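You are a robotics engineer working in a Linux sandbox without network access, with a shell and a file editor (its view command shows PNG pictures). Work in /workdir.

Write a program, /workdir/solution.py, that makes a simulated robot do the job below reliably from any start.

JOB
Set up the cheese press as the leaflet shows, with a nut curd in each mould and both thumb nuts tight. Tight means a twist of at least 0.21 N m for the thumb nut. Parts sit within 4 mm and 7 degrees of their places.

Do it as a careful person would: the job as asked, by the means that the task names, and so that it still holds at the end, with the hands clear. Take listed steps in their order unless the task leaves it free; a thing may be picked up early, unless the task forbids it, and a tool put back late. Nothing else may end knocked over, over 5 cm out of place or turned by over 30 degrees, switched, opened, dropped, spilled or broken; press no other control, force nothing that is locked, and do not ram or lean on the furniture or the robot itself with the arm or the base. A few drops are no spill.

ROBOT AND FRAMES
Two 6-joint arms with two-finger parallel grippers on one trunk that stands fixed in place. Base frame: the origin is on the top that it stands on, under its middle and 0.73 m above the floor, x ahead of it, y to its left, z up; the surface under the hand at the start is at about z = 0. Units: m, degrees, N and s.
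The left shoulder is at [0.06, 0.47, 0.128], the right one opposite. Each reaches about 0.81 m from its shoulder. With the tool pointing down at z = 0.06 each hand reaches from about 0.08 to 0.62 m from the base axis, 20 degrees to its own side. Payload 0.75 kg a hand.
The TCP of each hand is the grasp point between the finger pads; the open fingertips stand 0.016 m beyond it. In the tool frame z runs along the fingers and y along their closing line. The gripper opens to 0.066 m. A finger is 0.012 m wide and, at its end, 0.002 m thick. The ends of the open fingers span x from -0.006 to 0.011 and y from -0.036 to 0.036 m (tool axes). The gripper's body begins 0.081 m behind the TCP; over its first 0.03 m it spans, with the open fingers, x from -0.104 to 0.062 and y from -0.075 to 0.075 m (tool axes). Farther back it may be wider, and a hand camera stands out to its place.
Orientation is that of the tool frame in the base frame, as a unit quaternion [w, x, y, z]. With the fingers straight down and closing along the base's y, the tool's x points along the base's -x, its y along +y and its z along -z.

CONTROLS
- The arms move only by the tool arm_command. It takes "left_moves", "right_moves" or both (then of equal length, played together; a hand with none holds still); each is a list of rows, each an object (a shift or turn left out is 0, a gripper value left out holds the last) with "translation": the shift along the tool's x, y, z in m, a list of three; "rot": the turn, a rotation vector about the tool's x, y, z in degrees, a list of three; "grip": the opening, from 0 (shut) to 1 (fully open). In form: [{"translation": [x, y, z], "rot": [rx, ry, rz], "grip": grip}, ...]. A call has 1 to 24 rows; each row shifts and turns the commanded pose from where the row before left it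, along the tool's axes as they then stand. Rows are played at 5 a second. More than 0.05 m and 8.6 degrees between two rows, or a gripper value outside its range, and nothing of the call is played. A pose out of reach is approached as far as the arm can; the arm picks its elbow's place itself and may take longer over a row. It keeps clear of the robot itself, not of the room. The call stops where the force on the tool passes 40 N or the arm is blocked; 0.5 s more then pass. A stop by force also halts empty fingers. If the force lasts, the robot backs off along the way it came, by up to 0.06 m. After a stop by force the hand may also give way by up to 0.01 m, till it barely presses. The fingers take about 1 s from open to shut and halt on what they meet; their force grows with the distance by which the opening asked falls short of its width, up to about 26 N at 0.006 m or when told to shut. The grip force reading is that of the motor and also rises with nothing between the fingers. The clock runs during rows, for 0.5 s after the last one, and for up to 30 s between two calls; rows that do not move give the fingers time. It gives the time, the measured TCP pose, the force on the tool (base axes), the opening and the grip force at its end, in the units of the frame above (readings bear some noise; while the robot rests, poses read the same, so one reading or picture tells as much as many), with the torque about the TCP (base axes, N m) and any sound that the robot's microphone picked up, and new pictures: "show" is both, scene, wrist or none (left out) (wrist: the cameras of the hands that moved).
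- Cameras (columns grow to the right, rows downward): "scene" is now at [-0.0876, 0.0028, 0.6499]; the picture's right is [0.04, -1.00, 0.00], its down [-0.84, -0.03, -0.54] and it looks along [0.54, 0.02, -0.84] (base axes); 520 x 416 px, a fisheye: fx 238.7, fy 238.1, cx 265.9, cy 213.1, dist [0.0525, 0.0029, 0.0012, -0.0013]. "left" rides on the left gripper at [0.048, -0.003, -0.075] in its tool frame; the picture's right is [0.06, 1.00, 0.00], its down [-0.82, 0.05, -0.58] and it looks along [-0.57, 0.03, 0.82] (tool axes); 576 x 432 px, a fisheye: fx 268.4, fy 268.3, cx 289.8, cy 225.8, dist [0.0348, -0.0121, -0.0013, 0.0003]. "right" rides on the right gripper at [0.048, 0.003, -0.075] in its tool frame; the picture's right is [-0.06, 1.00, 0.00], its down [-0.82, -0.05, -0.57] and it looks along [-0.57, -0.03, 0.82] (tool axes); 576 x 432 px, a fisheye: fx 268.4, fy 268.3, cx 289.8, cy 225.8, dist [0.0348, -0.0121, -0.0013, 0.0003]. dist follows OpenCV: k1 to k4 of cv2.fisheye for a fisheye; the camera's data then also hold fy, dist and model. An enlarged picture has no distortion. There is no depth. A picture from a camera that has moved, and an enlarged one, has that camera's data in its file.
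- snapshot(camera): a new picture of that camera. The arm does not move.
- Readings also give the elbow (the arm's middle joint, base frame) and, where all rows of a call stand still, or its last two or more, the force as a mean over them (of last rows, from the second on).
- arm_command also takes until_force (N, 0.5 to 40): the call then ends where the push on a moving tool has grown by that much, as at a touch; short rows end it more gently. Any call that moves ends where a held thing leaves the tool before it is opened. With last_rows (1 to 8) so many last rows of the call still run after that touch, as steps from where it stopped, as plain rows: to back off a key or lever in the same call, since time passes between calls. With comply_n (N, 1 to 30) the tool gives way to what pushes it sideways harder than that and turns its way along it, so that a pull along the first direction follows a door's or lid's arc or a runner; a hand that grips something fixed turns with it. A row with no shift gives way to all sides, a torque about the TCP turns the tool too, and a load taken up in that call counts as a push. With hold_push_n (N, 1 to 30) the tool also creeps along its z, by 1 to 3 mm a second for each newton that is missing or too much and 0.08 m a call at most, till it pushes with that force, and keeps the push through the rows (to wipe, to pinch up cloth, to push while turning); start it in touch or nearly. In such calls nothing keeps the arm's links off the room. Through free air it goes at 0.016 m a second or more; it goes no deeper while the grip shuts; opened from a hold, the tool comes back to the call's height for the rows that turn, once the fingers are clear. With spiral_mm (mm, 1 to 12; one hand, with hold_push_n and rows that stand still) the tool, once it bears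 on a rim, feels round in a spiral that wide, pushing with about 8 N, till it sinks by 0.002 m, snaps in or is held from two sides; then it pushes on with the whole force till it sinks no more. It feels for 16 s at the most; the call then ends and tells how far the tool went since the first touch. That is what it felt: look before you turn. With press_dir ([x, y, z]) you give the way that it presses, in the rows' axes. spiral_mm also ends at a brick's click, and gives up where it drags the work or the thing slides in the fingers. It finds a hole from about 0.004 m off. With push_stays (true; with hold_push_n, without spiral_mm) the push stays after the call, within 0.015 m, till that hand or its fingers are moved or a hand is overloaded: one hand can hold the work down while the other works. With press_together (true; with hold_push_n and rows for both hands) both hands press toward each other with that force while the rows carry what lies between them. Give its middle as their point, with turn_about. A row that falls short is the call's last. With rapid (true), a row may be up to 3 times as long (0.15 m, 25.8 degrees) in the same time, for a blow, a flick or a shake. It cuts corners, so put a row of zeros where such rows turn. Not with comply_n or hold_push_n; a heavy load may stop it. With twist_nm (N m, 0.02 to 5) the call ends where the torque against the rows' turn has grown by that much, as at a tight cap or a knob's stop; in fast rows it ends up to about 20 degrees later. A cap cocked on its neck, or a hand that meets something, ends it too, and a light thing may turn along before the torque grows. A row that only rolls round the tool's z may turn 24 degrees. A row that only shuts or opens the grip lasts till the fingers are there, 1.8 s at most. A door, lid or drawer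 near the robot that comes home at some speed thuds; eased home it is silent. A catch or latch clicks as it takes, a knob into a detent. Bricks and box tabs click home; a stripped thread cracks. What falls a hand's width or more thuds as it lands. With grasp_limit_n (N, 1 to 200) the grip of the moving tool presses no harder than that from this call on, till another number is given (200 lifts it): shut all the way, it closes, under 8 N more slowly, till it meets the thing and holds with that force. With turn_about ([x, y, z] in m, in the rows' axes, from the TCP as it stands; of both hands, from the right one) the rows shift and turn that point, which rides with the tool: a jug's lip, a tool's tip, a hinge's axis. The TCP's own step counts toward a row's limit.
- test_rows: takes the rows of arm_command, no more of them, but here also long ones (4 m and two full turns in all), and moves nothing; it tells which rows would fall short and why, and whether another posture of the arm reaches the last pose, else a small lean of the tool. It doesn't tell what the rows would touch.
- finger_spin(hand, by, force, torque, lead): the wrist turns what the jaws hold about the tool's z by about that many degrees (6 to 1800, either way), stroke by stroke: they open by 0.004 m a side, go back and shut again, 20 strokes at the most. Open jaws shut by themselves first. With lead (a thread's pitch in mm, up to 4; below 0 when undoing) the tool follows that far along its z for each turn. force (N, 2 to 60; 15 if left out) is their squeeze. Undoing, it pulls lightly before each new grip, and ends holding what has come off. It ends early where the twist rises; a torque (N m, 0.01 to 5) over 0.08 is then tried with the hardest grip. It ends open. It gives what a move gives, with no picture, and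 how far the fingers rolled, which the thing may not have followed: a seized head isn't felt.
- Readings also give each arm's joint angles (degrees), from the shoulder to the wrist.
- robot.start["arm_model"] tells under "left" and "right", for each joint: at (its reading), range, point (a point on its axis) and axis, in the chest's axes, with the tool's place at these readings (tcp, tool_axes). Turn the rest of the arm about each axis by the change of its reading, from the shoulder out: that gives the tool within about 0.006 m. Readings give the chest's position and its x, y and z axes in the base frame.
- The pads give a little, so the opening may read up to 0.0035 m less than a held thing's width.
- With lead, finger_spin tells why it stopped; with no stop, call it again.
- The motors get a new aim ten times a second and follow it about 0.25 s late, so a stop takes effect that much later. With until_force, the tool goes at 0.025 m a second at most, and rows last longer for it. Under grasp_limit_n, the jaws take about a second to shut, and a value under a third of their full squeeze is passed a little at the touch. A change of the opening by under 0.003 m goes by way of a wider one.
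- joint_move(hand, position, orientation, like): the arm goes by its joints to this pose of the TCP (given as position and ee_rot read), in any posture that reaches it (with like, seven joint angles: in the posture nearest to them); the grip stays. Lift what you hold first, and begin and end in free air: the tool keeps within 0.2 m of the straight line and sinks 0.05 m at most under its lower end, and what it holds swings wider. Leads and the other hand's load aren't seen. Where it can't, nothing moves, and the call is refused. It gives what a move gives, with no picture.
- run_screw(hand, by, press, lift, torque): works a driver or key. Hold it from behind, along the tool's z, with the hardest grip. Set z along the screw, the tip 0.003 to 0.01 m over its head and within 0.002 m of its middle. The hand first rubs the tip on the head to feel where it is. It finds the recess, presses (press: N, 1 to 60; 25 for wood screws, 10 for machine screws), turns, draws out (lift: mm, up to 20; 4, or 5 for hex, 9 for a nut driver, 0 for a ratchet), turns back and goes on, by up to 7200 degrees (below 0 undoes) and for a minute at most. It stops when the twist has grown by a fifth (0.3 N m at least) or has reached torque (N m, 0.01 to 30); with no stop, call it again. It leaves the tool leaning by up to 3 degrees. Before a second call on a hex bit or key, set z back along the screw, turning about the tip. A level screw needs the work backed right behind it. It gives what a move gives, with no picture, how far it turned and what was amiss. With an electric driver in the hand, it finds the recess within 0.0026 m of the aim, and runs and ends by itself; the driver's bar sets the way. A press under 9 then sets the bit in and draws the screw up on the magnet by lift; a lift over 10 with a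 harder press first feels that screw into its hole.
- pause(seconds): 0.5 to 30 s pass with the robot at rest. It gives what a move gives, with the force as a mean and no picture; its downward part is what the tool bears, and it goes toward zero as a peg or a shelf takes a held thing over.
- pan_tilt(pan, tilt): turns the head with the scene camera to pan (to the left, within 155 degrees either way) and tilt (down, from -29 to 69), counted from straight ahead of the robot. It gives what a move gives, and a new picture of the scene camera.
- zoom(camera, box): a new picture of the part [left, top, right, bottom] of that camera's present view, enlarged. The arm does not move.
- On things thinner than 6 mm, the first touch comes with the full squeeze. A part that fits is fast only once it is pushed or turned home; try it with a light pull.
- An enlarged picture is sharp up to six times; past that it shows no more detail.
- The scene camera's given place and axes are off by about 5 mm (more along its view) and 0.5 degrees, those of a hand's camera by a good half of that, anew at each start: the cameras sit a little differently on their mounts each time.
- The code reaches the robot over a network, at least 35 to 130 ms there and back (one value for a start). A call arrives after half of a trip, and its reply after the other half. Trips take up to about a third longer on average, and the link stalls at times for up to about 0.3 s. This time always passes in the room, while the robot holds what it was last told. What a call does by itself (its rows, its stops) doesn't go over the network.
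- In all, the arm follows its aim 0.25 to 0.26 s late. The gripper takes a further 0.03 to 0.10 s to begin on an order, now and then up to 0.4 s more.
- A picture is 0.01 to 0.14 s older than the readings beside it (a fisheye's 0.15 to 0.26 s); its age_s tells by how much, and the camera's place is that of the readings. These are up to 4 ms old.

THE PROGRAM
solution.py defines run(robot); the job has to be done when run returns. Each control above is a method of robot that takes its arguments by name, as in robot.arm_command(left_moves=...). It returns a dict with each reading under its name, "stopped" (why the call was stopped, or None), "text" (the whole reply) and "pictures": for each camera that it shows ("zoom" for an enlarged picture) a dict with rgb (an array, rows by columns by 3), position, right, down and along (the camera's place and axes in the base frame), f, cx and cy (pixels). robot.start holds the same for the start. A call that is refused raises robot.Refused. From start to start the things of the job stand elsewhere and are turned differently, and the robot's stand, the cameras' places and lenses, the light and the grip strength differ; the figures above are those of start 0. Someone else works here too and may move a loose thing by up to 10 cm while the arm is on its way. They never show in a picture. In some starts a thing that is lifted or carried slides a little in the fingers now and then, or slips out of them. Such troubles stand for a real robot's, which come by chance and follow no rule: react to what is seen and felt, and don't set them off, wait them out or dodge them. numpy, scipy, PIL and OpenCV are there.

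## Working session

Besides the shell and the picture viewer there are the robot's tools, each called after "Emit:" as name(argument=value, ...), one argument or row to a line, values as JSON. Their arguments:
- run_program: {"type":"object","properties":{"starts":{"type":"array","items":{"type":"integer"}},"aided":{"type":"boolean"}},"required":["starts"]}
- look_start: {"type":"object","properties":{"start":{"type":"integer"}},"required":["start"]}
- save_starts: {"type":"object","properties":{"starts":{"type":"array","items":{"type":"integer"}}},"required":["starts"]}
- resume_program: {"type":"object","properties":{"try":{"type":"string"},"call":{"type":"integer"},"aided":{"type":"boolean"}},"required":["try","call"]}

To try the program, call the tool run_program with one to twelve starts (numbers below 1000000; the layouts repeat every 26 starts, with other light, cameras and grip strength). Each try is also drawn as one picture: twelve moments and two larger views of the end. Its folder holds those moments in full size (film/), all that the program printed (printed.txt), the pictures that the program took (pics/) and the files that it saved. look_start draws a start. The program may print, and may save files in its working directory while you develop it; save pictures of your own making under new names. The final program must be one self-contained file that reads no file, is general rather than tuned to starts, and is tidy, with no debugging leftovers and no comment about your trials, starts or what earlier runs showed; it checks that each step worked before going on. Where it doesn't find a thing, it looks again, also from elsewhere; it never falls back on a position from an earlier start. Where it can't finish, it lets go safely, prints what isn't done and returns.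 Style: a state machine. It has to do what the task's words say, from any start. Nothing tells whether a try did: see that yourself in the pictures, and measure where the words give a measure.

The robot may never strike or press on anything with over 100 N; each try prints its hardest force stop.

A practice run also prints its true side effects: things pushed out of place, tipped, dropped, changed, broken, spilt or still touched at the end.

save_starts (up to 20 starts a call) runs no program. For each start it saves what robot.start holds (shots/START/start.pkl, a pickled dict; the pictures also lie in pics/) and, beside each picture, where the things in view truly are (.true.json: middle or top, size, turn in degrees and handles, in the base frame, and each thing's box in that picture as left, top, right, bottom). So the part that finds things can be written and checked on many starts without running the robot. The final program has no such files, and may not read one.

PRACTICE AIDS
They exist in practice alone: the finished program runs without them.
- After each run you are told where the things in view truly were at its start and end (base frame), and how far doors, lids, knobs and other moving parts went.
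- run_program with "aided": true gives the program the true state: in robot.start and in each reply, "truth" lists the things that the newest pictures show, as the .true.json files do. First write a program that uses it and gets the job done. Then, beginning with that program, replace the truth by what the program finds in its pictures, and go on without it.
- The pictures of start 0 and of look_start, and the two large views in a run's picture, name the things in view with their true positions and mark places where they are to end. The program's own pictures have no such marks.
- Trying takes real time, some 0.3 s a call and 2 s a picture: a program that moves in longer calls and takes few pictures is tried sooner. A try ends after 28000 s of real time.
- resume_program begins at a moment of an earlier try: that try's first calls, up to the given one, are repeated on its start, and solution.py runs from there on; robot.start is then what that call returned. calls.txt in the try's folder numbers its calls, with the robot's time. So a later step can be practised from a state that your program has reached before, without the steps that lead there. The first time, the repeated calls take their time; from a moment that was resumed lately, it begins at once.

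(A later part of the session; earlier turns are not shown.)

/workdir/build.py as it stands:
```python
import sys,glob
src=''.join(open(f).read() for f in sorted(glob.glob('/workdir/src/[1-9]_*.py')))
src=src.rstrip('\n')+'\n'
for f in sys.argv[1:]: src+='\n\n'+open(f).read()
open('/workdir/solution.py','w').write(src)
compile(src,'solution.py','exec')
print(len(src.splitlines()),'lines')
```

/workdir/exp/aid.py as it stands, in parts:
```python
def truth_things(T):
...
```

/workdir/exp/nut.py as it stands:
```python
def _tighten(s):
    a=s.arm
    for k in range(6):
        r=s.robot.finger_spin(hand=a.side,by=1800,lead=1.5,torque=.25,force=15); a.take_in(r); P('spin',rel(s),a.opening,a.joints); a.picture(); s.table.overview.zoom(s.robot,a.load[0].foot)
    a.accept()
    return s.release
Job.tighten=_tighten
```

Emit:
run_program(
  starts=[5],
  aided=true,
)

```text
start 5: the program crashed; ended at 8 s after 3 calls; force stops 0; side effects: none; picture: runs/013_start5/film.png
truly, at the start (base frame, m): press base middle [0.305, -0.01, 0.083], turned -90.0 degrees; drain disc middle [0.192, 0.267, 0.015], turned 69.0 degrees; drain disc middle [0.194, -0.296, 0.015], turned 54.0 degrees; cheese mould middle [0.171, 0.165, 0.031], turned -23.0 degrees; cheese mould middle [0.192, -0.069, 0.035], turned -1.0 degrees; nut curd middle [0.43, 0.163, 0.024], turned -95.0 degrees; nut curd middle [0.435, -0.368, 0.024], turned 165.0 degrees; wooden follower middle [0.352, 0.294, 0.028], turned -120.0 degrees; wooden follower middle [0.281, -0.24, 0.028], turned -75.0 degrees; press spring middle [0.258, 0.363, 0.012], turned 88.0 degrees; press spring middle [0.269, -0.296, 0.022], turned 2.0 degrees; cross bar middle [0.425, -0.01, 0.016], turned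 -90.0 degrees; thumb nut middle [0.506, 0.329, 0.018], turned 129.0 degrees; thumb nut middle [0.491, -0.049, 0.018], turned 52.0 degrees; green prep board middle [0.35, -0.01, 0.005], turned -90.0 degrees; leaflet middle [0.623, -0.01, 0.133], turned -90.0 degrees
truly, at the end (base frame, m): press base middle [0.305, -0.01, 0.083], turned -90.0 degrees; drain disc middle [0.192, 0.267, 0.015], turned 69.0 degrees; drain disc middle [0.194, -0.296, 0.015], turned 54.0 degrees; cheese mould middle [0.171, 0.165, 0.031], turned -23.0 degrees; cheese mould middle [0.192, -0.069, 0.035], turned -1.0 degrees; nut curd middle [0.43, 0.163, 0.024], turned -95.0 degrees; nut curd middle [0.435, -0.368, 0.024], turned 165.0 degrees; wooden follower middle [0.352, 0.294, 0.028], turned -120.0 degrees; wooden follower middle [0.281, -0.24, 0.028], turned -75.0 degrees; press spring middle [0.258, 0.363, 0.012], turned 88.0 degrees; press spring middle [0.269, -0.296, 0.022], turned 2.0 degrees; cross bar middle [0.425, -0.01, 0.016], turned -90.0 degrees; thumb nut middle [0.506, 0.329, 0.018], turned 129.0 degrees; thumb nut middle [0.491, -0.049, 0.018], turned 52.0 degrees; cream cloth middle [0.357, 0.5, 0.009], its own corners [[0.234, 0.405, 0.001], [0.241, 0.556, 0.001], [0.479, 0.601, 0.001], [0.478, 0.44, 0.001]], 43% lying open; red cloth middle [0.34, -0.514, 0.005], its own corners [[0.475, -0.444, 0.001], [0.468, -0.589, 0.001], [0.217, -0.615, 0.001], [0.21, -0.478, 0.001]], 56% lying open
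Traceback (most recent call last):
  File "solution.py", line 1264, in run
    try: _run(robot if 'REPLAY' in globals() else Rec(robot))
         ~~~~^^^^^^^^^^^^^^^^^^^^^^^^^^^^^^^^^^^^^^^^^^^^^^^^
  File "solution.py", line 1160, in run
    Job(robot).run()
    ~~~~~~~~~~~~~~^^
  File "solution.py", line 926, in run
    state = state()
  File "solution.py", line 1236, in g
    r=f(s,*a,**k)
  File "solution.py", line 937, in begin
    self.table.survey()
    ~~~~~~~~~~~~~~~~~^^
  File "solution.py", line 1187, in _survey
    W=truth_things(tr); T.board=[w for w in W if w.kind=='board'][0]; T.base=[w for w in W if w.kind=='base'][0]
                                ~~~~~~~~~~~~~~~~~~~~~~~~~~~~~~~~~^^^
IndexError: list index out of range
```

```bash
cd /workdir && d=$(ls -d runs/* | tail -1); echo $d; wc -l $d/log.txt; head -45 $d/log.txt | cut -c1-200; grep "^==\|!!\|released\|truth\|TEXT" $d/log.txt | cut -c1-200
```

```text
runs/013_start5
20 runs/013_start5/log.txt
[0 0s] begin
Traceback (most recent call last):
  File "solution.py", line 1264, in run
    try: _run(robot if 'REPLAY' in globals() else Rec(robot))
         ~~~~^^^^^^^^^^^^^^^^^^^^^^^^^^^^^^^^^^^^^^^^^^^^^^^^
  File "solution.py", line 1160, in run
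    Job(robot).run()
    ~~~~~~~~~~~~~~^^
  File "solution.py", line 926, in run
    state = state()
  File "solution.py", line 1236, in g
    r=f(s,*a,**k)
  File "solution.py", line 937, in begin
    self.table.survey()
    ~~~~~~~~~~~~~~~~~^^
  File "solution.py", line 1187, in _survey
    W=truth_things(tr); T.board=[w for w in W if w.kind=='board'][0]; T.base=[w for w in W if w.kind=='base'][0]
                                ~~~~~~~~~~~~~~~~~~~~~~~~~~~~~~~~~^^^
IndexError: list index out of range

    W=truth_things(tr); T.board=[w for w in W if w.kind=='board'][0]; T.base=[w for w in W if w.kind=='base'][0]
```

```bash
cd /workdir && python3 - <<'E'
p='exp/aid.py'; s=open(p).read()
s=s.replace("W=truth_things(tr); T.board","tr=[t for t in tr if 'board' not in t['name']]; W=truth_things(tr+[{'name':'board','centre':[.35,-.01,.005],'yaw':-90,'tilt':0}]); T.board")
open(p,'w').write(s)
E
python3 build.py exp/nut.py exp/aid.py exp/trace.py
```

```text
1265 lines
```

Emit:
run_program(
  starts=[5],
  aided=true,
)

```text
start 5: the program ran to its end; ended at 460 s after 355 calls; force stops 1, the hardest at 42 N; side effects: press board is still touched; picture: runs/014_start5/film.png
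truly, at the start (base frame, m): press base middle [0.305, -0.01, 0.083], turned -90.0 degrees; drain disc middle [0.192, 0.267, 0.015], turned 69.0 degrees; drain disc middle [0.194, -0.296, 0.015], turned 54.0 degrees; cheese mould middle [0.171, 0.165, 0.031], turned -23.0 degrees; cheese mould middle [0.192, -0.069, 0.035], turned -1.0 degrees; nut curd middle [0.43, 0.163, 0.024], turned -95.0 degrees; nut curd middle [0.435, -0.368, 0.024], turned 165.0 degrees; wooden follower middle [0.352, 0.294, 0.028], turned -120.0 degrees; wooden follower middle [0.281, -0.24, 0.028], turned -75.0 degrees; press spring middle [0.258, 0.363, 0.012], turned 88.0 degrees; press spring middle [0.269, -0.296, 0.022], turned 2.0 degrees; cross bar middle [0.425, -0.01, 0.016], turned -90.0 degrees; thumb nut middle [0.506, 0.329, 0.018], turned 129.0 degrees; thumb nut middle [0.491, -0.049, 0.018], turned 52.0 degrees; green prep board middle [0.35, -0.01, 0.005], turned -90.0 degrees; leaflet middle [0.623, -0.01, 0.133], turned -90.0 degrees
truly, at the end (base frame, m): press base middle [0.305, -0.01, 0.083], turned -90.0 degrees; cheese mould middle [0.305, -0.051, 0.051], turned -143.0 degrees; cheese mould middle [0.306, 0.03, 0.051], turned 10.0 degrees; wooden follower middle [0.306, 0.03, 0.082], turned -110.0 degrees; wooden follower middle [0.305, -0.051, 0.082], turned -90.0 degrees; press spring middle [0.258, 0.363, 0.012], turned 88.0 degrees; press spring middle [0.269, -0.296, 0.022], turned 2.0 degrees; cross bar middle [0.305, -0.01, 0.106], turned -90.0 degrees; thumb nut middle [0.506, 0.329, 0.018], turned 129.0 degrees; thumb nut middle [0.491, -0.049, 0.018], turned 52.0 degrees; cream cloth middle [0.357, 0.5, 0.009], its own corners [[0.234, 0.405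, 0.001], [0.241, 0.556, 0.001], [0.479, 0.601, 0.001], [0.478, 0.44, 0.001]], 43% lying open; red cloth middle [0.34, -0.514, 0.005], its own corners [[0.475, -0.444, 0.001], [0.468, -0.589, 0.001], [0.217, -0.615, 0.001], [0.21, -0.478, 0.001]], 56% lying open; green prep board middle [0.35, -0.01, 0.005], turned -90.0 degrees
reach: the left arm stopped: stopped in row 2 (left hand): the force on the tool passed its limit at 42 N (the readings are from after the stop); the commanded pose is now the measured one
```

```bash
cd /workdir && d=$(ls -d runs/* | tail -1); echo $d; wc -l $d/log.txt; head -35 $d/log.txt | cut -c1-200; grep "^==\|!!\|released\|truth\|TEXT" $d/log.txt | cut -c1-200
```

```text
runs/014_start5
280 runs/014_start5/log.txt
[0 0s] begin
   truth base moved [0. 0. 0.] -90.0 []
[8 8s] choose
== disc ('disc', 1) right cost 0.7 at [ 194. -296.   10.] tilt 0 pitch 0 x 3 spot None
[8 8s] reach
   part 11 off [ -3.2   5.6 -50. ] all:0.76/424[4.4,-4.1,0.3] disc:0.82/90[0.1,-0.,,0.1]
   part 13 off [ -1.5   0.7 -17.4] all:0.75/393[0.4,-0.6,0.4] disc:0.75/106[0.,-0.,,0.1]
   part 15 off [-1.1 -0.1 -4.9] all:0.72/372[0.2,0.1,-0.1] disc:0.73/108[0.,,0.1,-0.2]
   part 17 off [-0.1 -0.2 -0.6] all:0.74/356[-0.3,-0.1,0.1] disc:0.80/107[-0.,-0.,-0.]
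[17 22s] grasp
   held 20 w 46.8 [ 2.3 -0.  18.7] [0.5 0.3] all:0.74/259[-0.4,0.4,0.6] disc:0.78/92[0.3,0.4,-0.,]
[20 26s] carry
[22 34s] align
   meas 23 rel [ 0.3  0.3 20.2] tilt [-0.8 -0.1] miss 0.4 held [ 2.3  0.  18.6] all:0.77/322[0.2,-1.5,0.5] disc:0.75/93[-0.,,0.,,0.1] base:0.76/180[-0.2,-0.1,-0.6]
      align rel [-0.2 -0.6 15.1] tilt [-0.3 -0.1] F [0.4, 0.7, 3.1]
      align rel [-1.2 -0.6 11.3] tilt [0.1 0.1] F [1.5, 1.1, 2.9]
      align rel [-1.   0.4 10.6] tilt [0.2 0. ] F [1.4, 2.4, 2.7]
   meas 27 rel [-0.8  0.2 10.2] tilt [ 0.1 -0.1] miss 0.9 held [ 2.4  0.  18.5] all:0.76/309[0.,-0.2,0.3] disc:0.75/93[0.,-0.,,0.1] base:0.76/177[-0.1,0.,-0.4]
[27 37s] lower
      lower rel [-0.4  0.1  7.3] tilt [ 0.1 -0.1] F [1.1, 1.4, 3.0]
      lower rel [-0.   0.1  5.3] tilt [-0.  -0.1] F [0.4, 0.3, 3.1]
      lower rel [-0.4  0.   4.1] tilt [-0.  -0.1] F [1.0, 0.4, 1.7]
      lower rel [-1.1  0.7  2.8] tilt [ 0.1 -0.1] F [0.6, 1.6, 3.6]
      lower rel [-1.   0.5  0.7] tilt [ 0.2 -0.2] F [1.1, 2.4, 6.7]
[32 42s] release
   released 35 [40.7 -0.1 15.5] all:0.75/424[0.5,1.,0.6] base:0.74/215[-0.3,-0.1,-0.3] disc:0.77/70[0.,,1.3,-0.1]
[35 45s] survey
   truth base moved [0. 0. 0.] -90.0 ['disc [41.  0. 16.] 0']
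[39 54s] choose
== disc ('disc', -1) left cost 0.7 at [192. 267.  10.] tilt 0 pitch 0 x 3 spot None
[39 54s] reach
   part 42 off [ -4.    3.9 -49.9] all:0.76/480[-3.5,0.2,-0.6] disc:0.87/95[0.1,0.,-0.,]
   part 44 off [ -1.    1.8 -19.4] all:0.76/420[0.,-0.2,-0.2] disc:0.82/105[0.,-0.,-0.1]
   part 46 off [-0.3  0.3 -4.2] all:0.76/332[-0.4,-0.1,0.2] disc:0.82/109[0.1,0.,0.1]
   part 48 off [-0.9 -0.8 -0.6] all:0.78/330[0.3,-0.1,-0.3] disc:0.83/111[0.1,0.,-0.,]
   truth base moved [0. 0. 0.] -90.0 []
== disc ('disc', 1) right cost 0.7 at [ 194. -296.   10.] tilt 0 pitch 0 x 3 spot None
   released 35 [40.7 -0.1 15.5] all:0.75/424[0.5,1.,0.6] base:0.74/215[-0.3,-0.1,-0.3] disc:0.77/70[0.,,1.3,-0.1]
   truth base moved [0. 0. 0.] -90.0 ['disc [41.  0. 16.] 0']
== disc ('disc', -1) left cost 0.7 at [192. 267.  10.] tilt 0 pitch 0 x 3 spot None
   released 66 [-41.2   0.8  17.1] all:0.76/475[0.,-0.3,0.5] base:0.76/187[-0.8,0.8,-1.3] disc:0.83/86[0.7,-0.8,0.5]
   truth base moved [0. 0. 0.] -90.0 ['disc [-42.   0.  16.] 0', 'disc [41.  0. 16.] 0']
== mould ('mould', -1) right cost -0.2 at [192. -69.  10.] tilt 0 pitch 0 x 3 spot None
   released 101 [-40.6   0.8  16.7] all:0.75/599[0.2,0.6,0.3] base:0.78/191[0.3,0.6,-1.3] mould:0.69/152[0.,-0.3,0.5]
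   truth base moved [0. 0. 0.] -90.0 ['disc [41.  0. 16.] 0', 'mould [-40.   1.  16.] 0']
== mould ('mould', 1) left cost 0.5 at [177.  165.    6.7] tilt 14 pitch 0 x 3 spot None
   released 131 [39.8 -0.3 16.9] all:0.73/540[-0.3,0.1,0.3] base:0.74/123[-0.3,-1.1,-1.2] mould:0.77/150[-0.3,1.,,0.8]
   truth base moved [0. 0. 0.] -90.0 ['mould [41. -1. 16.] 0', 'mould [-40.   1.  16.] 0']
== curd ('curd', 1) right cost -0.6 at [ 435. -368.   10.] tilt 0 pitch 0 x 3 spot None
   released 172 [41.   0.1 25.5] all:0.75/525[0.1,-0.2,0.,] base:0.83/146[0.,,0.3,-0.5] curd:0.62/43[0.4,-0.9,0.1]
   truth base moved [0. 0. 0.] -90.0 ['mould [-40.   1.  16.] 0', 'curd [40.  1. 26.] 0']
== curd ('curd', -1) left cost -0.3 at [430. 163.  10.] tilt 0 pitch 0 x 3 spot None
   released 204 [-40.6  -0.6  26.4] all:0.75/577[-0.4,0.2,0.7] base:0.78/218[0.2,0.2,-0.4] curd:0.66/49[-1.5,0.1,0.,]
   truth base moved [0. 0. 0.] -90.0 ['curd [-40.   0.  26.] 0', 'curd [40.  1. 26.] 0']
== follower ('follower', -1) left cost -0.6 at [352. 294.  10.] tilt 0 pitch 0 x 3 spot None
   released 236 [-39.3   0.7  53.3] all:0.69/518[-0.1,-0.5,0.8] base:0.78/145[0.5,0.4,-0.3] follower:0.45/83[-0.2,-1.3,0.1]
   truth base moved [0. 0. 0.] -90.0 ['curd [40.  1. 26.] 0', 'follower [-40.   1.  54.] 0']
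== follower ('follower', 1) right cost -0.6 at [ 281. -240.   10.] tilt 0 pitch 0 x 3 spot None
   released 269 [40.1  0.6 53.9] all:0.69/496[-0.2,0.1,-0.4] base:0.87/102[-0.1,0.2,-0.9] follower:0.57/86[0.8,-0.1,0.3]
   truth base moved [0. 0. 0.] -90.0 ['follower [-40.   1.  54.] 0', 'follower [41.  0. 54.] 0']
== bar ('bar', 0) right cost 1.0 at [425. -10.  10.] tilt 0 pitch 0 x -22 spot None
   released 337 [ 0.1  0.  90.3] all:0.74/397[0.,0.1,1.4] base:0.75/133[-0.,,0.5,0.3] bar:0.84/143[-0.,-0.1,0.3]
   truth base moved [0. 0. 0.] -90.0 ['follower [41.  0. 54.] 0', 'bar [ 0.  0. 90.] 0']
== spring ('spring', -1) left cost -0.9 at [258. 363.   0.] tilt 0 pitch 0 x 3 spot None
      TEXT 355 arm_command ['stopped in row 2 (left hand): the force on the tool passed its limit at 42 N (the readings are from after the stop); the commanded pose is now the measured one']
!! reach: the left arm stopped: stopped in row 2 (left hand): the force on the tool passed its limit at 42 N (the readings are from after the stop); the commanded pose is now the measured one
```

```bash
cd /workdir && d=$(ls -d runs/* | tail -1); sed -n '/^== bar/,$p' $d/log.txt | cut -c1-330
```

```text
== bar ('bar', 0) right cost 1.0 at [425. -10.  10.] tilt 0 pitch 0 x -22 spot None
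[273 384s] reach
   part 277 off [  1.6  -0.4 -43.8] all:0.73/291[-0.1,-0.1,0.5] bar:0.91/137[0.1,0.9,0.3]
   part 279 off [  0.3  -1.1 -19.2] all:0.79/268[0.2,0.5,0.8] bar:0.91/148[0.,-0.6,0.3]
   part 281 off [-0.4 -0.5 -4.5] all:0.78/261[-0.4,0.5,0.1] bar:0.90/151[-0.,-0.4,-0.2]
   part 283 off [0.1 0.5 1. ] all:0.76/252[0.4,-0.3,0.1] bar:0.90/150[0.1,0.,-0.1]
[283 397s] grasp
   held 286 w 29.0 [-22.5   0.   17.3] [0.4 0. ] all:0.66/156[-0.3,-0.2,0.4] bar:0.92/129[-0.1,0.4,-0.3]
[286 400s] carry
[287 404s] align
   meas 293 rel [ 0.7  1.  55.8] tilt [-1.5  0.7] yaw 0.20 miss 1.5 held [-22.6  -0.5  17.6] all:0.83/138[0.3,0.1,-1.1] bar:0.93/129[0.,,0.,-0.2] all:0.76/288[0.7,-0.5,-0.2] press:0.61/919[-0.4,-0.4,-0.2] press:0.70/866[0.7,-1.3,0.4] bar:0.85/682[0.5,-0.,-0.,]
   meas 299 rel [ 0.8  0.9 55.7] tilt [-1.5  0.7] yaw 0.15 miss 1.4 held [-22.5  -0.4  17.7] all:0.83/141[-0.,-0.2,-0.1] bar:0.93/129[-0.5,0.1,0.,] all:0.75/290[0.2,-0.4,0.,] press:0.61/915[-0.4,-0.4,-0.1] press:0.70/860[0.8,-1.2,0.6] bar:0.85/682[0.4,-0.2,-0.1]
   meas 306 rel [ 0.1  0.3 74.7] tilt [ 0.4 -0.3] yaw 0.17 miss 0.6 held [-22.7  -0.2  17.7] all:0.84/112[0.6,-0.2,0.,] bar:0.90/128[-0.4,0.2,0.3] all:0.77/290[0.4,-0.3,0.1] press:0.62/946[-0.4,-0.4,-0.1] press:0.68/1040[0.7,-1.3,0.5] bar:0.86/638[0.2,-0.,-0.3]
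      align rel [ 0.6 -0.2 72.3] tilt [ 0.2 -0.2] yaw 0.17 F [4.0, 6.1, 3.1]
      align rel [ 0.5 -0.1 72.2] tilt [ 0.2 -0.2] yaw -0.23 F [0.3, 0.2, 1.1]
      align rel [ 0.2  0.1 71.9] tilt [ 0.2 -0.3] yaw -0.31 F [0.9, 0.8, 2.1]
      align rel [-0.9 -1.1 71.5] tilt [ 0.5 -0. ] yaw 0.08 F [0.5, 1.1, 2.6]
      align rel [-0.8 -0.6 71.1] tilt [ 0.4 -0.2] yaw 0.00 F [0.9, 1.3, 3.3]
      align rel [-0.6 -0.7 67.2] tilt [0.  0.2] yaw 0.08 F [-4.2, -5.6, -2.0]
      align rel [-0.  -0.5 62.8] tilt [-0.2  0.1] yaw 0.08 F [1.7, 3.7, 3.3]
      align rel [-0.1 -0.8 57.2] tilt [-0.4  0.2] yaw 0.07 F [2.3, 4.9, 3.3]
   meas 320 rel [ 0.2 -0.5 57.2] tilt [-0.4  0.2] yaw -0.02 miss 0.6 held [-22.4  -0.5  17.8] all:0.82/139[0.,,0.1,-0.1] bar:0.92/129[-0.3,0.,,0.2] all:0.77/288[0.2,-0.1,-0.1] press:0.61/916[-0.5,-0.4,-0.,] press:0.70/901[0.8,-1.5,0.3] bar:0.81/672[0.5,-0.3,-0.2]
[320 418s] lower
      lower rel [ 0.8 -0.4 54.4] tilt [-0.5  0.3] yaw -0.03 F [3.7, 5.1, 3.3]
      lower rel [ 0.3 -0.4 52.7] tilt [-0.4  0.2] yaw -0.03 F [3.1, 4.6, 3.4]
      lower rel [ 0.3 -0.1 51.5] tilt [-0.4  0.2] yaw -0.03 F [2.5, 5.6, 3.1]
      lower rel [-0.1 -0.1 49.2] tilt [-0.3  0.2] yaw -0.04 F [3.0, 5.1, 3.6]
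      lower rel [ 0.  -0.1 45.4] tilt [-0.4  0.2] yaw -0.05 F [2.9, 5.0, 3.1]
      lower rel [-0.   0.2 40.8] tilt [-0.4  0.2] yaw -0.05 F [2.6, 4.5, 2.0]
      lower rel [-0.1  0.2 33.9] tilt [-0.4  0.3] yaw -0.07 F [2.8, 5.2, 2.5]
      lower rel [ 0.4 -0.  25.8] tilt [-0.6  0.2] yaw -0.00 F [2.3, 5.2, 2.4]
      lower rel [ 0.2 -0.1 17.6] tilt [-0.5  0.2] yaw -0.02 F [2.7, 5.4, 2.6]
      lower rel [0.7 0.2 9.2] tilt [-0.3  0.2] yaw -0.04 F [2.1, 5.3, 3.1]
      lower rel [-0.4  0.6  7.2] tilt [-0.2  0. ] yaw -0.04 F [1.1, 3.5, 2.4]
      lower rel [ 0.4 -0.1  2.6] tilt [-0.2  0. ] yaw -0.05 F [1.6, 3.7, 1.3]
      lower rel [-0.2  0.6  1.8] tilt [-0.1 -0.1] yaw -0.05 F [2.2, 3.0, 2.3]
      lower rel [-0.   0.6  0.1] tilt [-0.1 -0.1] yaw -0.05 F [3.0, 5.6, 9.6]
[334 434s] release
   released 337 [ 0.1  0.  90.3] all:0.74/397[0.,0.1,1.4] base:0.75/133[-0.,,0.5,0.3] bar:0.84/143[-0.,-0.1,0.3]
[337 437s] survey
   truth base moved [0. 0. 0.] -90.0 ['follower [41.  0. 54.] 0', 'bar [ 0.  0. 90.] 0']
[341 446s] choose
== spring ('spring', -1) left cost -0.9 at [258. 363.   0.] tilt 0 pitch 0 x 3 spot None
[341 446s] reach
   part 344 off [ -0.4   1.4 -47.6] all:0.72/139[-1.1,0.3,0.1] spring:0.76/48[-0.1,-0.3,-0.,]
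   part 346 off [ -0.2   0.3 -24.2] all:0.70/125[-0.2,0.1,0.1] spring:0.63/56[0.1,-0.4,-0.1]
   part 348 off [-0.5 -1.1 -6. ] all:0.65/116[0.4,0.4,0.1] spring:0.62/56[0.2,0.,-0.,]
   part 350 off [-0.4 -0.7 -2.2] all:0.66/113[0.,0.2,0.1] spring:0.63/84[0.1,-0.3,-0.2]
   part 352 off [-0.5 -0.7 -2.1] all:0.64/113[0.2,0.3,0.1] spring:0.58/85[-0.,-0.,0.]
   part 354 off [-0.3 -0.1 -2.3] all:0.68/115[-0.1,0.1,-0.3] spring:0.66/60[-0.1,-0.3,-0.2]
      TEXT 355 arm_command ['stopped in row 2 (left hand): the force on the tool passed its limit at 42 N (the readings are from after the stop); the commanded pose is now the measured one']
!! reach: the left arm stopped: stopped in row 2 (left hand): the force on the tool passed its limit at 42 N (the readings are from after the stop); the commanded pose is now the measured one
[355 460s] recover
```

```bash
cd /workdir && wc -l src/*.py exp/*.py && cat src/1_geometry.py src/2_parts.py
```

```text
  209 src/1_geometry.py
  115 src/2_parts.py
  180 src/3_vision.py
   43 src/4_table.py
  181 src/5_arm.py
  169 src/6_plan.py
  263 src/7_job.py
   10 exp/a.py
   29 exp/aid.py
   13 exp/defl.py
   39 exp/e1.py
   30 exp/e2.py
   88 exp/e3.py
   49 exp/fing.py
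   29 exp/g.py
   71 exp/head.py
    7 exp/nut.py
   10 exp/t1.py
   29 exp/t2.py
   41 exp/t3.py
   63 exp/trace.py
 1668 total
"""Sets up the nut cheese press: discs, moulds, curds, followers, cross bar, springs, thumb nuts.

The scene camera maps the table. The arms' readings are some degrees off, so each picture of a
hand's camera is fitted to that map, which tells where the hand truly is, and the part between the
fingers is measured in the same way. A state machine (class Job) takes the parts in the leaflet's
order and checks each step. Lengths are in m, angles in degrees, poses are 4 x 4 matrices.
"""
import itertools
from collections import Counter, namedtuple

import cv2
import numpy as np
from scipy import ndimage
from scipy.spatial import cKDTree
from scipy.spatial.transform import Rotation

MM = 0.001
X, Y, Z = np.eye(3)


# ---------------------------------------------------------------- geometry

def norm(v):
    return np.linalg.norm(v, axis=-1)


def unit(v):
    v = np.asarray(v, float)
    return v / np.maximum(norm(v), 1e-12)[..., None]


def wrap(angle):
    return (angle + 180.0) % 360.0 - 180.0


def heading(v):
    return np.degrees(np.arctan2(v[1], v[0]))


def angle_between(a, b):
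    return np.degrees(np.arctan2(norm(np.cross(a, b)), np.dot(a, b)))


def turn(vector):
    """The rotation matrix of a rotation vector."""
    return cv2.Rodrigues(np.radians(np.asarray(vector, float)))[0]


def turn_vector(matrix):
    return Rotation.from_matrix(matrix[:3, :3]).as_rotvec(degrees=True)


def swing(a, b):
    """The shortest rotation that takes direction a to direction b."""
    axis = np.cross(unit(a), unit(b))
    return turn(unit(axis if norm(axis) > 1e-9 else np.cross(a, [0.6, 0.8, 0])) * angle_between(a, b))


def frame(rotation=np.eye(3), place=(0, 0, 0)):
    pose = np.eye(4)
    pose[:3, :3], pose[:3, 3] = rotation, place
    return pose


def shifted(pose, by):
    return frame(pose[:3, :3], pose[:3, 3] + by)


def about(rotation, pivot):
    return frame(rotation, pivot - rotation @ pivot)


def inverse(pose):
    return frame(pose[:3, :3].T, -pose[:3, :3].T @ pose[:3, 3])


def moved(pose, points):
    return np.asarray(points) @ pose[:3, :3].T + pose[:3, 3]


def ring(count):
    angles = np.arange(count) * 2 * np.pi / count
    return np.stack([np.cos(angles), np.sin(angles), 0 * angles], 1)


def ramp(value, zero, one):
    return np.clip((value - zero) / (one - zero), 0, 1)


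# ---------------------------------------------------------------- shapes
# A shape gives its visible edges as rows of point, step along the edge and outward direction
# (zero at a crease), tells which sight lines it blocks, and has points on its skin.

def line_edge(a, b, outward):
    count = max(2, int(norm(b - a) / (2 * MM)))
    points = a + (np.arange(count)[:, None] + 0.5) / count * (b - a)
    return np.hstack([points, np.tile(np.r_[(b - a) / count, outward], (count, 1))])


def slab(start, step, low, high):
    """The stretch of start + t * step that lies between low and high."""
    step = np.where(np.abs(step) < 1e-12, 1e-12, step)
    a, b = (low - start) / step, (high - start) / step
    return np.minimum(a, b), np.maximum(a, b)


class Tube:
    """An upright cylinder with a bore and bevelled ends; its measures are given in mm."""

    def __init__(self, radius, low, high, bore=0, bevels=(0, 0), x=0, outside=True):
        self.radius, self.low, self.high, self.bore = radius * MM, low * MM, high * MM, bore * MM
        self.bevels, self.centre, self.outside = np.array(bevels) * MM, X * x * MM, outside

    def corners(self):
        """Radius, height, the normals (radial, up) of the faces that meet, and if it is a crease."""
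        for radius, side in [(self.radius, 1)] * self.outside + [(self.bore, -1)] * bool(self.bore):
            for height, up, bevel in zip((self.low, self.high), (-1, 1), self.bevels):
                if bevel:
                    yield radius, height - up * bevel, (side, 0), (side, up), up > 0
                    yield radius - side * bevel, height, (side, up), (0, up), False
                else:
                    yield radius, height, (side, 0), (0, up), True

    def edges(self, eye):
        eye = eye - self.centre
        radial = ring(64)
        rows = []
        for radius, height, first, second, crease in self.corners():
            points = radius * radial + height * Z
            normals = [n[0] * radial + n[1] * Z for n in (first, second)]
            facing = [((eye - points) * n).sum(1) > 0 for n in normals]
            outline = facing[0] ^ facing[1]
            step = np.cross(Z, radial) * radius * 2 * np.pi / len(radial)
            row = np.hstack([points, step, sum(normals) * outline[:, None]])
            rows.append(row[outline | (facing[0] & crease)])
        if self.outside and norm(eye[:2]) > self.radius:
            spread = np.degrees(np.arccos(self.radius / norm(eye[:2])))
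            for side in (-1, 1):
                out = turn(Z * (heading(eye) + side * spread))[:, 0]
                rows.append(line_edge(self.radius * out + (self.low + self.bevels[0]) * Z,
                                      self.radius * out + (self.high - self.bevels[1]) * Z, out))
        return np.vstack(rows) + np.r_[self.centre, np.zeros(6)]

    def blocks(self, eye, points):
        start, step = eye - self.centre, points - eye
        a, b = (step[:, :2] ** 2).sum(1) + 1e-15, step[:, :2] @ start[:2]

        def within(radius):
            root = np.sqrt(np.maximum(b * b - a * (start[:2] @ start[:2] - radius ** 2), 0))
            return (-b - root) / a, (-b + root) / a

        skin = 0.15 * MM
        enter, leave = slab(start[2], step[:, 2], self.low + self.bevels[0] + skin,
                            self.high - self.bevels[1] - skin)
        outer = within(self.radius - skin)
        enter = np.maximum(np.maximum(enter, outer[0]), 0)
        leave = np.minimum(np.minimum(leave, outer[1]), 1)
        inner = within(self.bore + skin)
        return (enter < leave) & ~((inner[0] <= enter) & (leave <= inner[1]))

    def skin(self):
        levels = np.linspace(self.low, self.high, 2 + int((self.high - self.low) / (10 * MM)))
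        rim = self.radius * ring(16 if self.radius > 10 * MM else 6)
        return np.vstack([self.centre + rim + level * Z for level in levels])


class Block:
    """A box that stands on z = 0; its measures are given in mm. Unless `whole`, only its top is seen."""

    def __init__(self, length, width, height, rounding=0, whole=False):
        self.half = np.array([length, width, 0]) * MM / 2
        self.height, self.rounding, self.whole = height * MM, rounding * MM, whole

    def edges(self, eye):
        rows = []
        for out in (X, Y, -X, -Y):
            along = np.cross(Z, out)
            along = along * (abs(along @ self.half) - 2 * self.rounding)
            middle = out * self.half + self.height * Z - 0.3 * self.rounding * (out + Z)
            facing = (eye - middle) @ out > 0
            rows.append(line_edge(middle - along, middle + along, out * (not facing)))
            if facing and self.whole:
                middle = middle - (self.height - 0.6 * self.rounding) * Z
                rows.append(line_edge(middle - along, middle + along, -Z))
        return np.vstack(rows)

    def blocks(self, eye, points):
        skin = 0.3 * self.rounding + 0.15 * MM
        enter, leave = slab(eye, points - eye, skin - self.half, self.half + self.height * Z - skin)
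        return np.maximum(enter.max(1), 0) < np.minimum(leave.min(1), 1)

    def skin(self):
        spans = [np.linspace(-h, h, 2 + int(h / (6 * MM))) for h in self.half[:2]]
        return np.array([(x, y, self.height) for x in spans[0] for y in spans[1]])


class Wires:
    """Fixed straight edges, each as start, end and outward direction."""

    def __init__(self, lines):
        self.rows = np.vstack([line_edge(*line) for line in lines])

    def edges(self, eye):
        return self.rows

    def blocks(self, eye, points):
        return np.zeros(len(points), bool)


# ---------------------------------------------------------------- the parts

PLATE, PIN_X, ROD_X, ROD_TOP = 16, 42, 100, 146  # measures of the press base, mm
BOARD_TOP = 10 * MM

SHAPES = {
    "board": [Block(720, 320, 10, rounding=2)],
    "base": [Block(250, 90, PLATE, rounding=1.5)]
    + [Tube(4, PLATE, PLATE + 8, bevels=(0, 1), x=side * PIN_X) for side in (-1, 1)]
    + [Tube(4, PLATE, ROD_TOP, bevels=(0, 1.2), x=side * ROD_X) for side in (-1, 1)],
    "disc": [Tube(24, 0, 10, bore=4.7, bevels=(1, 1))],
    "mould": [Tube(29, 0, 50, bore=25, bevels=(1, 1))],
    "curd": [Tube(23, 0, 28, bevels=(2, 2))],
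    "follower": [Tube(24.2, 0, 10, bevels=(1, 0)), Tube(12, 10, 36, bevels=(0, 0.8))],
    "bar": [Block(240, 30, 12, rounding=0.5, whole=True)]
    + [Tube(12, 0, 12, bore=4.5, x=side * ROD_X, outside=False) for side in (-1, 1)],
    "spring": [Tube(8.3, 0, 24, bore=6.5, bevels=(1, 1))],
    "nut": [Tube(15.7, 0, 16, bore=4.4, bevels=(1, 1))],
}

# In mm: the width at the grip, the grip's height on the part, the seat along the base and above its
# underside, the height at which the part meets what guides it, and how far off it may then be.
# `guide` names the part on which it is centred.
Part = namedtuple("Part", "width grip x seat entry play guide")
PARTS = {
    "disc": Part(48, 5.5, PIN_X, PLATE, PLATE + 8, 0.9, None),
    "mould": Part(58, 35, PIN_X, PLATE, PLATE + 10, 1.2, "disc"),
    "curd": Part(46, 20, PIN_X, PLATE + 10, PLATE + 50, 1.5, "mould"),
    "follower": Part(24, 23, PIN_X, PLATE + 38, PLATE + 50, 1.1, "mould"),
    "bar": Part(30, 5.5, 0, PLATE + 74, ROD_TOP, 0.7, None),
    "spring": Part(17, 12, ROD_X, PLATE + 86, ROD_TOP, 1.4, None),
    "nut": Part(31, 6.5, ROD_X, PLATE + 110, ROD_TOP, 0.8, None),
}
STEPS = [(kind, end) for kind in PARTS for end in ((0,) if kind == "bar" else (-1, 1))]


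class Thing:
    """A part and its pose; the origin is the middle of its underside, z is its axis."""

    def __init__(self, kind, pose, shapes=None):
        self.kind, self.pose, self.shapes = kind, pose, shapes or SHAPES[kind]

    @property
    def foot(self):
        return self.pose[:3, 3]

    @property
    def axis(self):
        return self.pose[:3, 2]

    @property
    def height(self):
        return max(s.high if isinstance(s, Tube) else s.height for s in self.shapes)

    @property
    def middle(self):
        return self.foot + self.axis * self.height / 2

    def at(self, pose):
        return Thing(self.kind, pose, self.shapes)

    def flipped(self):
        return self.at(self.pose @ about(turn(Y * 180), Z * self.height / 2))

    def skin(self):
        return moved(self.pose, np.vstack([shape.skin() for shape in self.shapes]))

    def edges(self, eye):
        rows = np.vstack([shape.edges(moved(inverse(self.pose), eye)) for shape in self.shapes])
        rows = (rows.reshape(-1, 3) @ self.pose[:3, :3].T).reshape(-1, 9)
        return rows + np.r_[self.foot, np.zeros(6)]

    def blocks(self, eye, points):
        back = inverse(self.pose)
        eye, points = moved(back, eye), moved(back, points)
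        return np.any([shape.blocks(eye, points) for shape in self.shapes], axis=0)


# ---------------------------------------------------------------- the gripper
# Points of a finger in mm: x and z in the tool frame, y outward from its tip.

FINGER_EDGES = [((-2.0, 0.26, 14), (-25.1, 6.7, -50), (-1, 0, 0)),
                ((9.3, 3.75, 14), (17.6, 22.0, -28), (1, 1, 0))]
FINGER_LUMPS = [[(-2, 0, 16), (9, 0, 16), (9, 3, 16), (-29, 7, -58), (-29, 28, -58), (20, 5, -40), (20, 27, -40)],
                [(x, y, z) for y in (6, 29) for x, z in ((20, -39), (29, -46), (31, -55), (22, -80), (-22, -80), (-22, -58))]]
# Boxes round the gripper, as low and high corner in mm: those of a finger, and those of its body.
FINGER_BOXES = [((-3, 0, 10), (10, 5, 16)), ((-7, 0, 0), (12, 10, 10)), ((-13, 1, -15), (15, 16, 0)),
                ((-18, 3, -30), (18, 23, -15)), ((-29, 4, -81), (31, 29, -30))]
BODY_BOXES = [((-22, -75, -111), (22, 75, -81)), ((20, -24, -130), (75, 24, -73)),
              ((-106, -28, -150), (-20, 28, -96)), ((-35, -35, -235), (35, 35, -111))]


def finger_points(points, side, opening):
    return (np.array(points) * MM + Y * opening / 2) * [1, side, 1]


def finger_edges(opening):
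    return Wires([(*finger_points((a, b), side, opening), np.array(out) * [1, side, 1])
                  for side in (-1, 1) for a, b, out in FINGER_EDGES])


def gripper_boxes(opening):
    fingers = [np.sort(finger_points(FINGER_BOXES, side, opening), axis=1) for side in (-1, 1)]
    return np.vstack([*fingers, np.array(BODY_BOXES) * MM])


def mask_fingers(view, tool, opening):
    for side, lump in itertools.product((-1, 1), FINGER_LUMPS):
        corners = moved(tool, finger_points(lump, side, opening))
        points = np.vstack([np.linspace(a, b, 6) for a, b in itertools.combinations(corners, 2)])
        hull = cv2.convexHull(np.int32(view.project(points)))
        cv2.fillConvexPoly(view.usable, hull, 0)
        cv2.polylines(view.usable, [hull], True, 0, 5)
```

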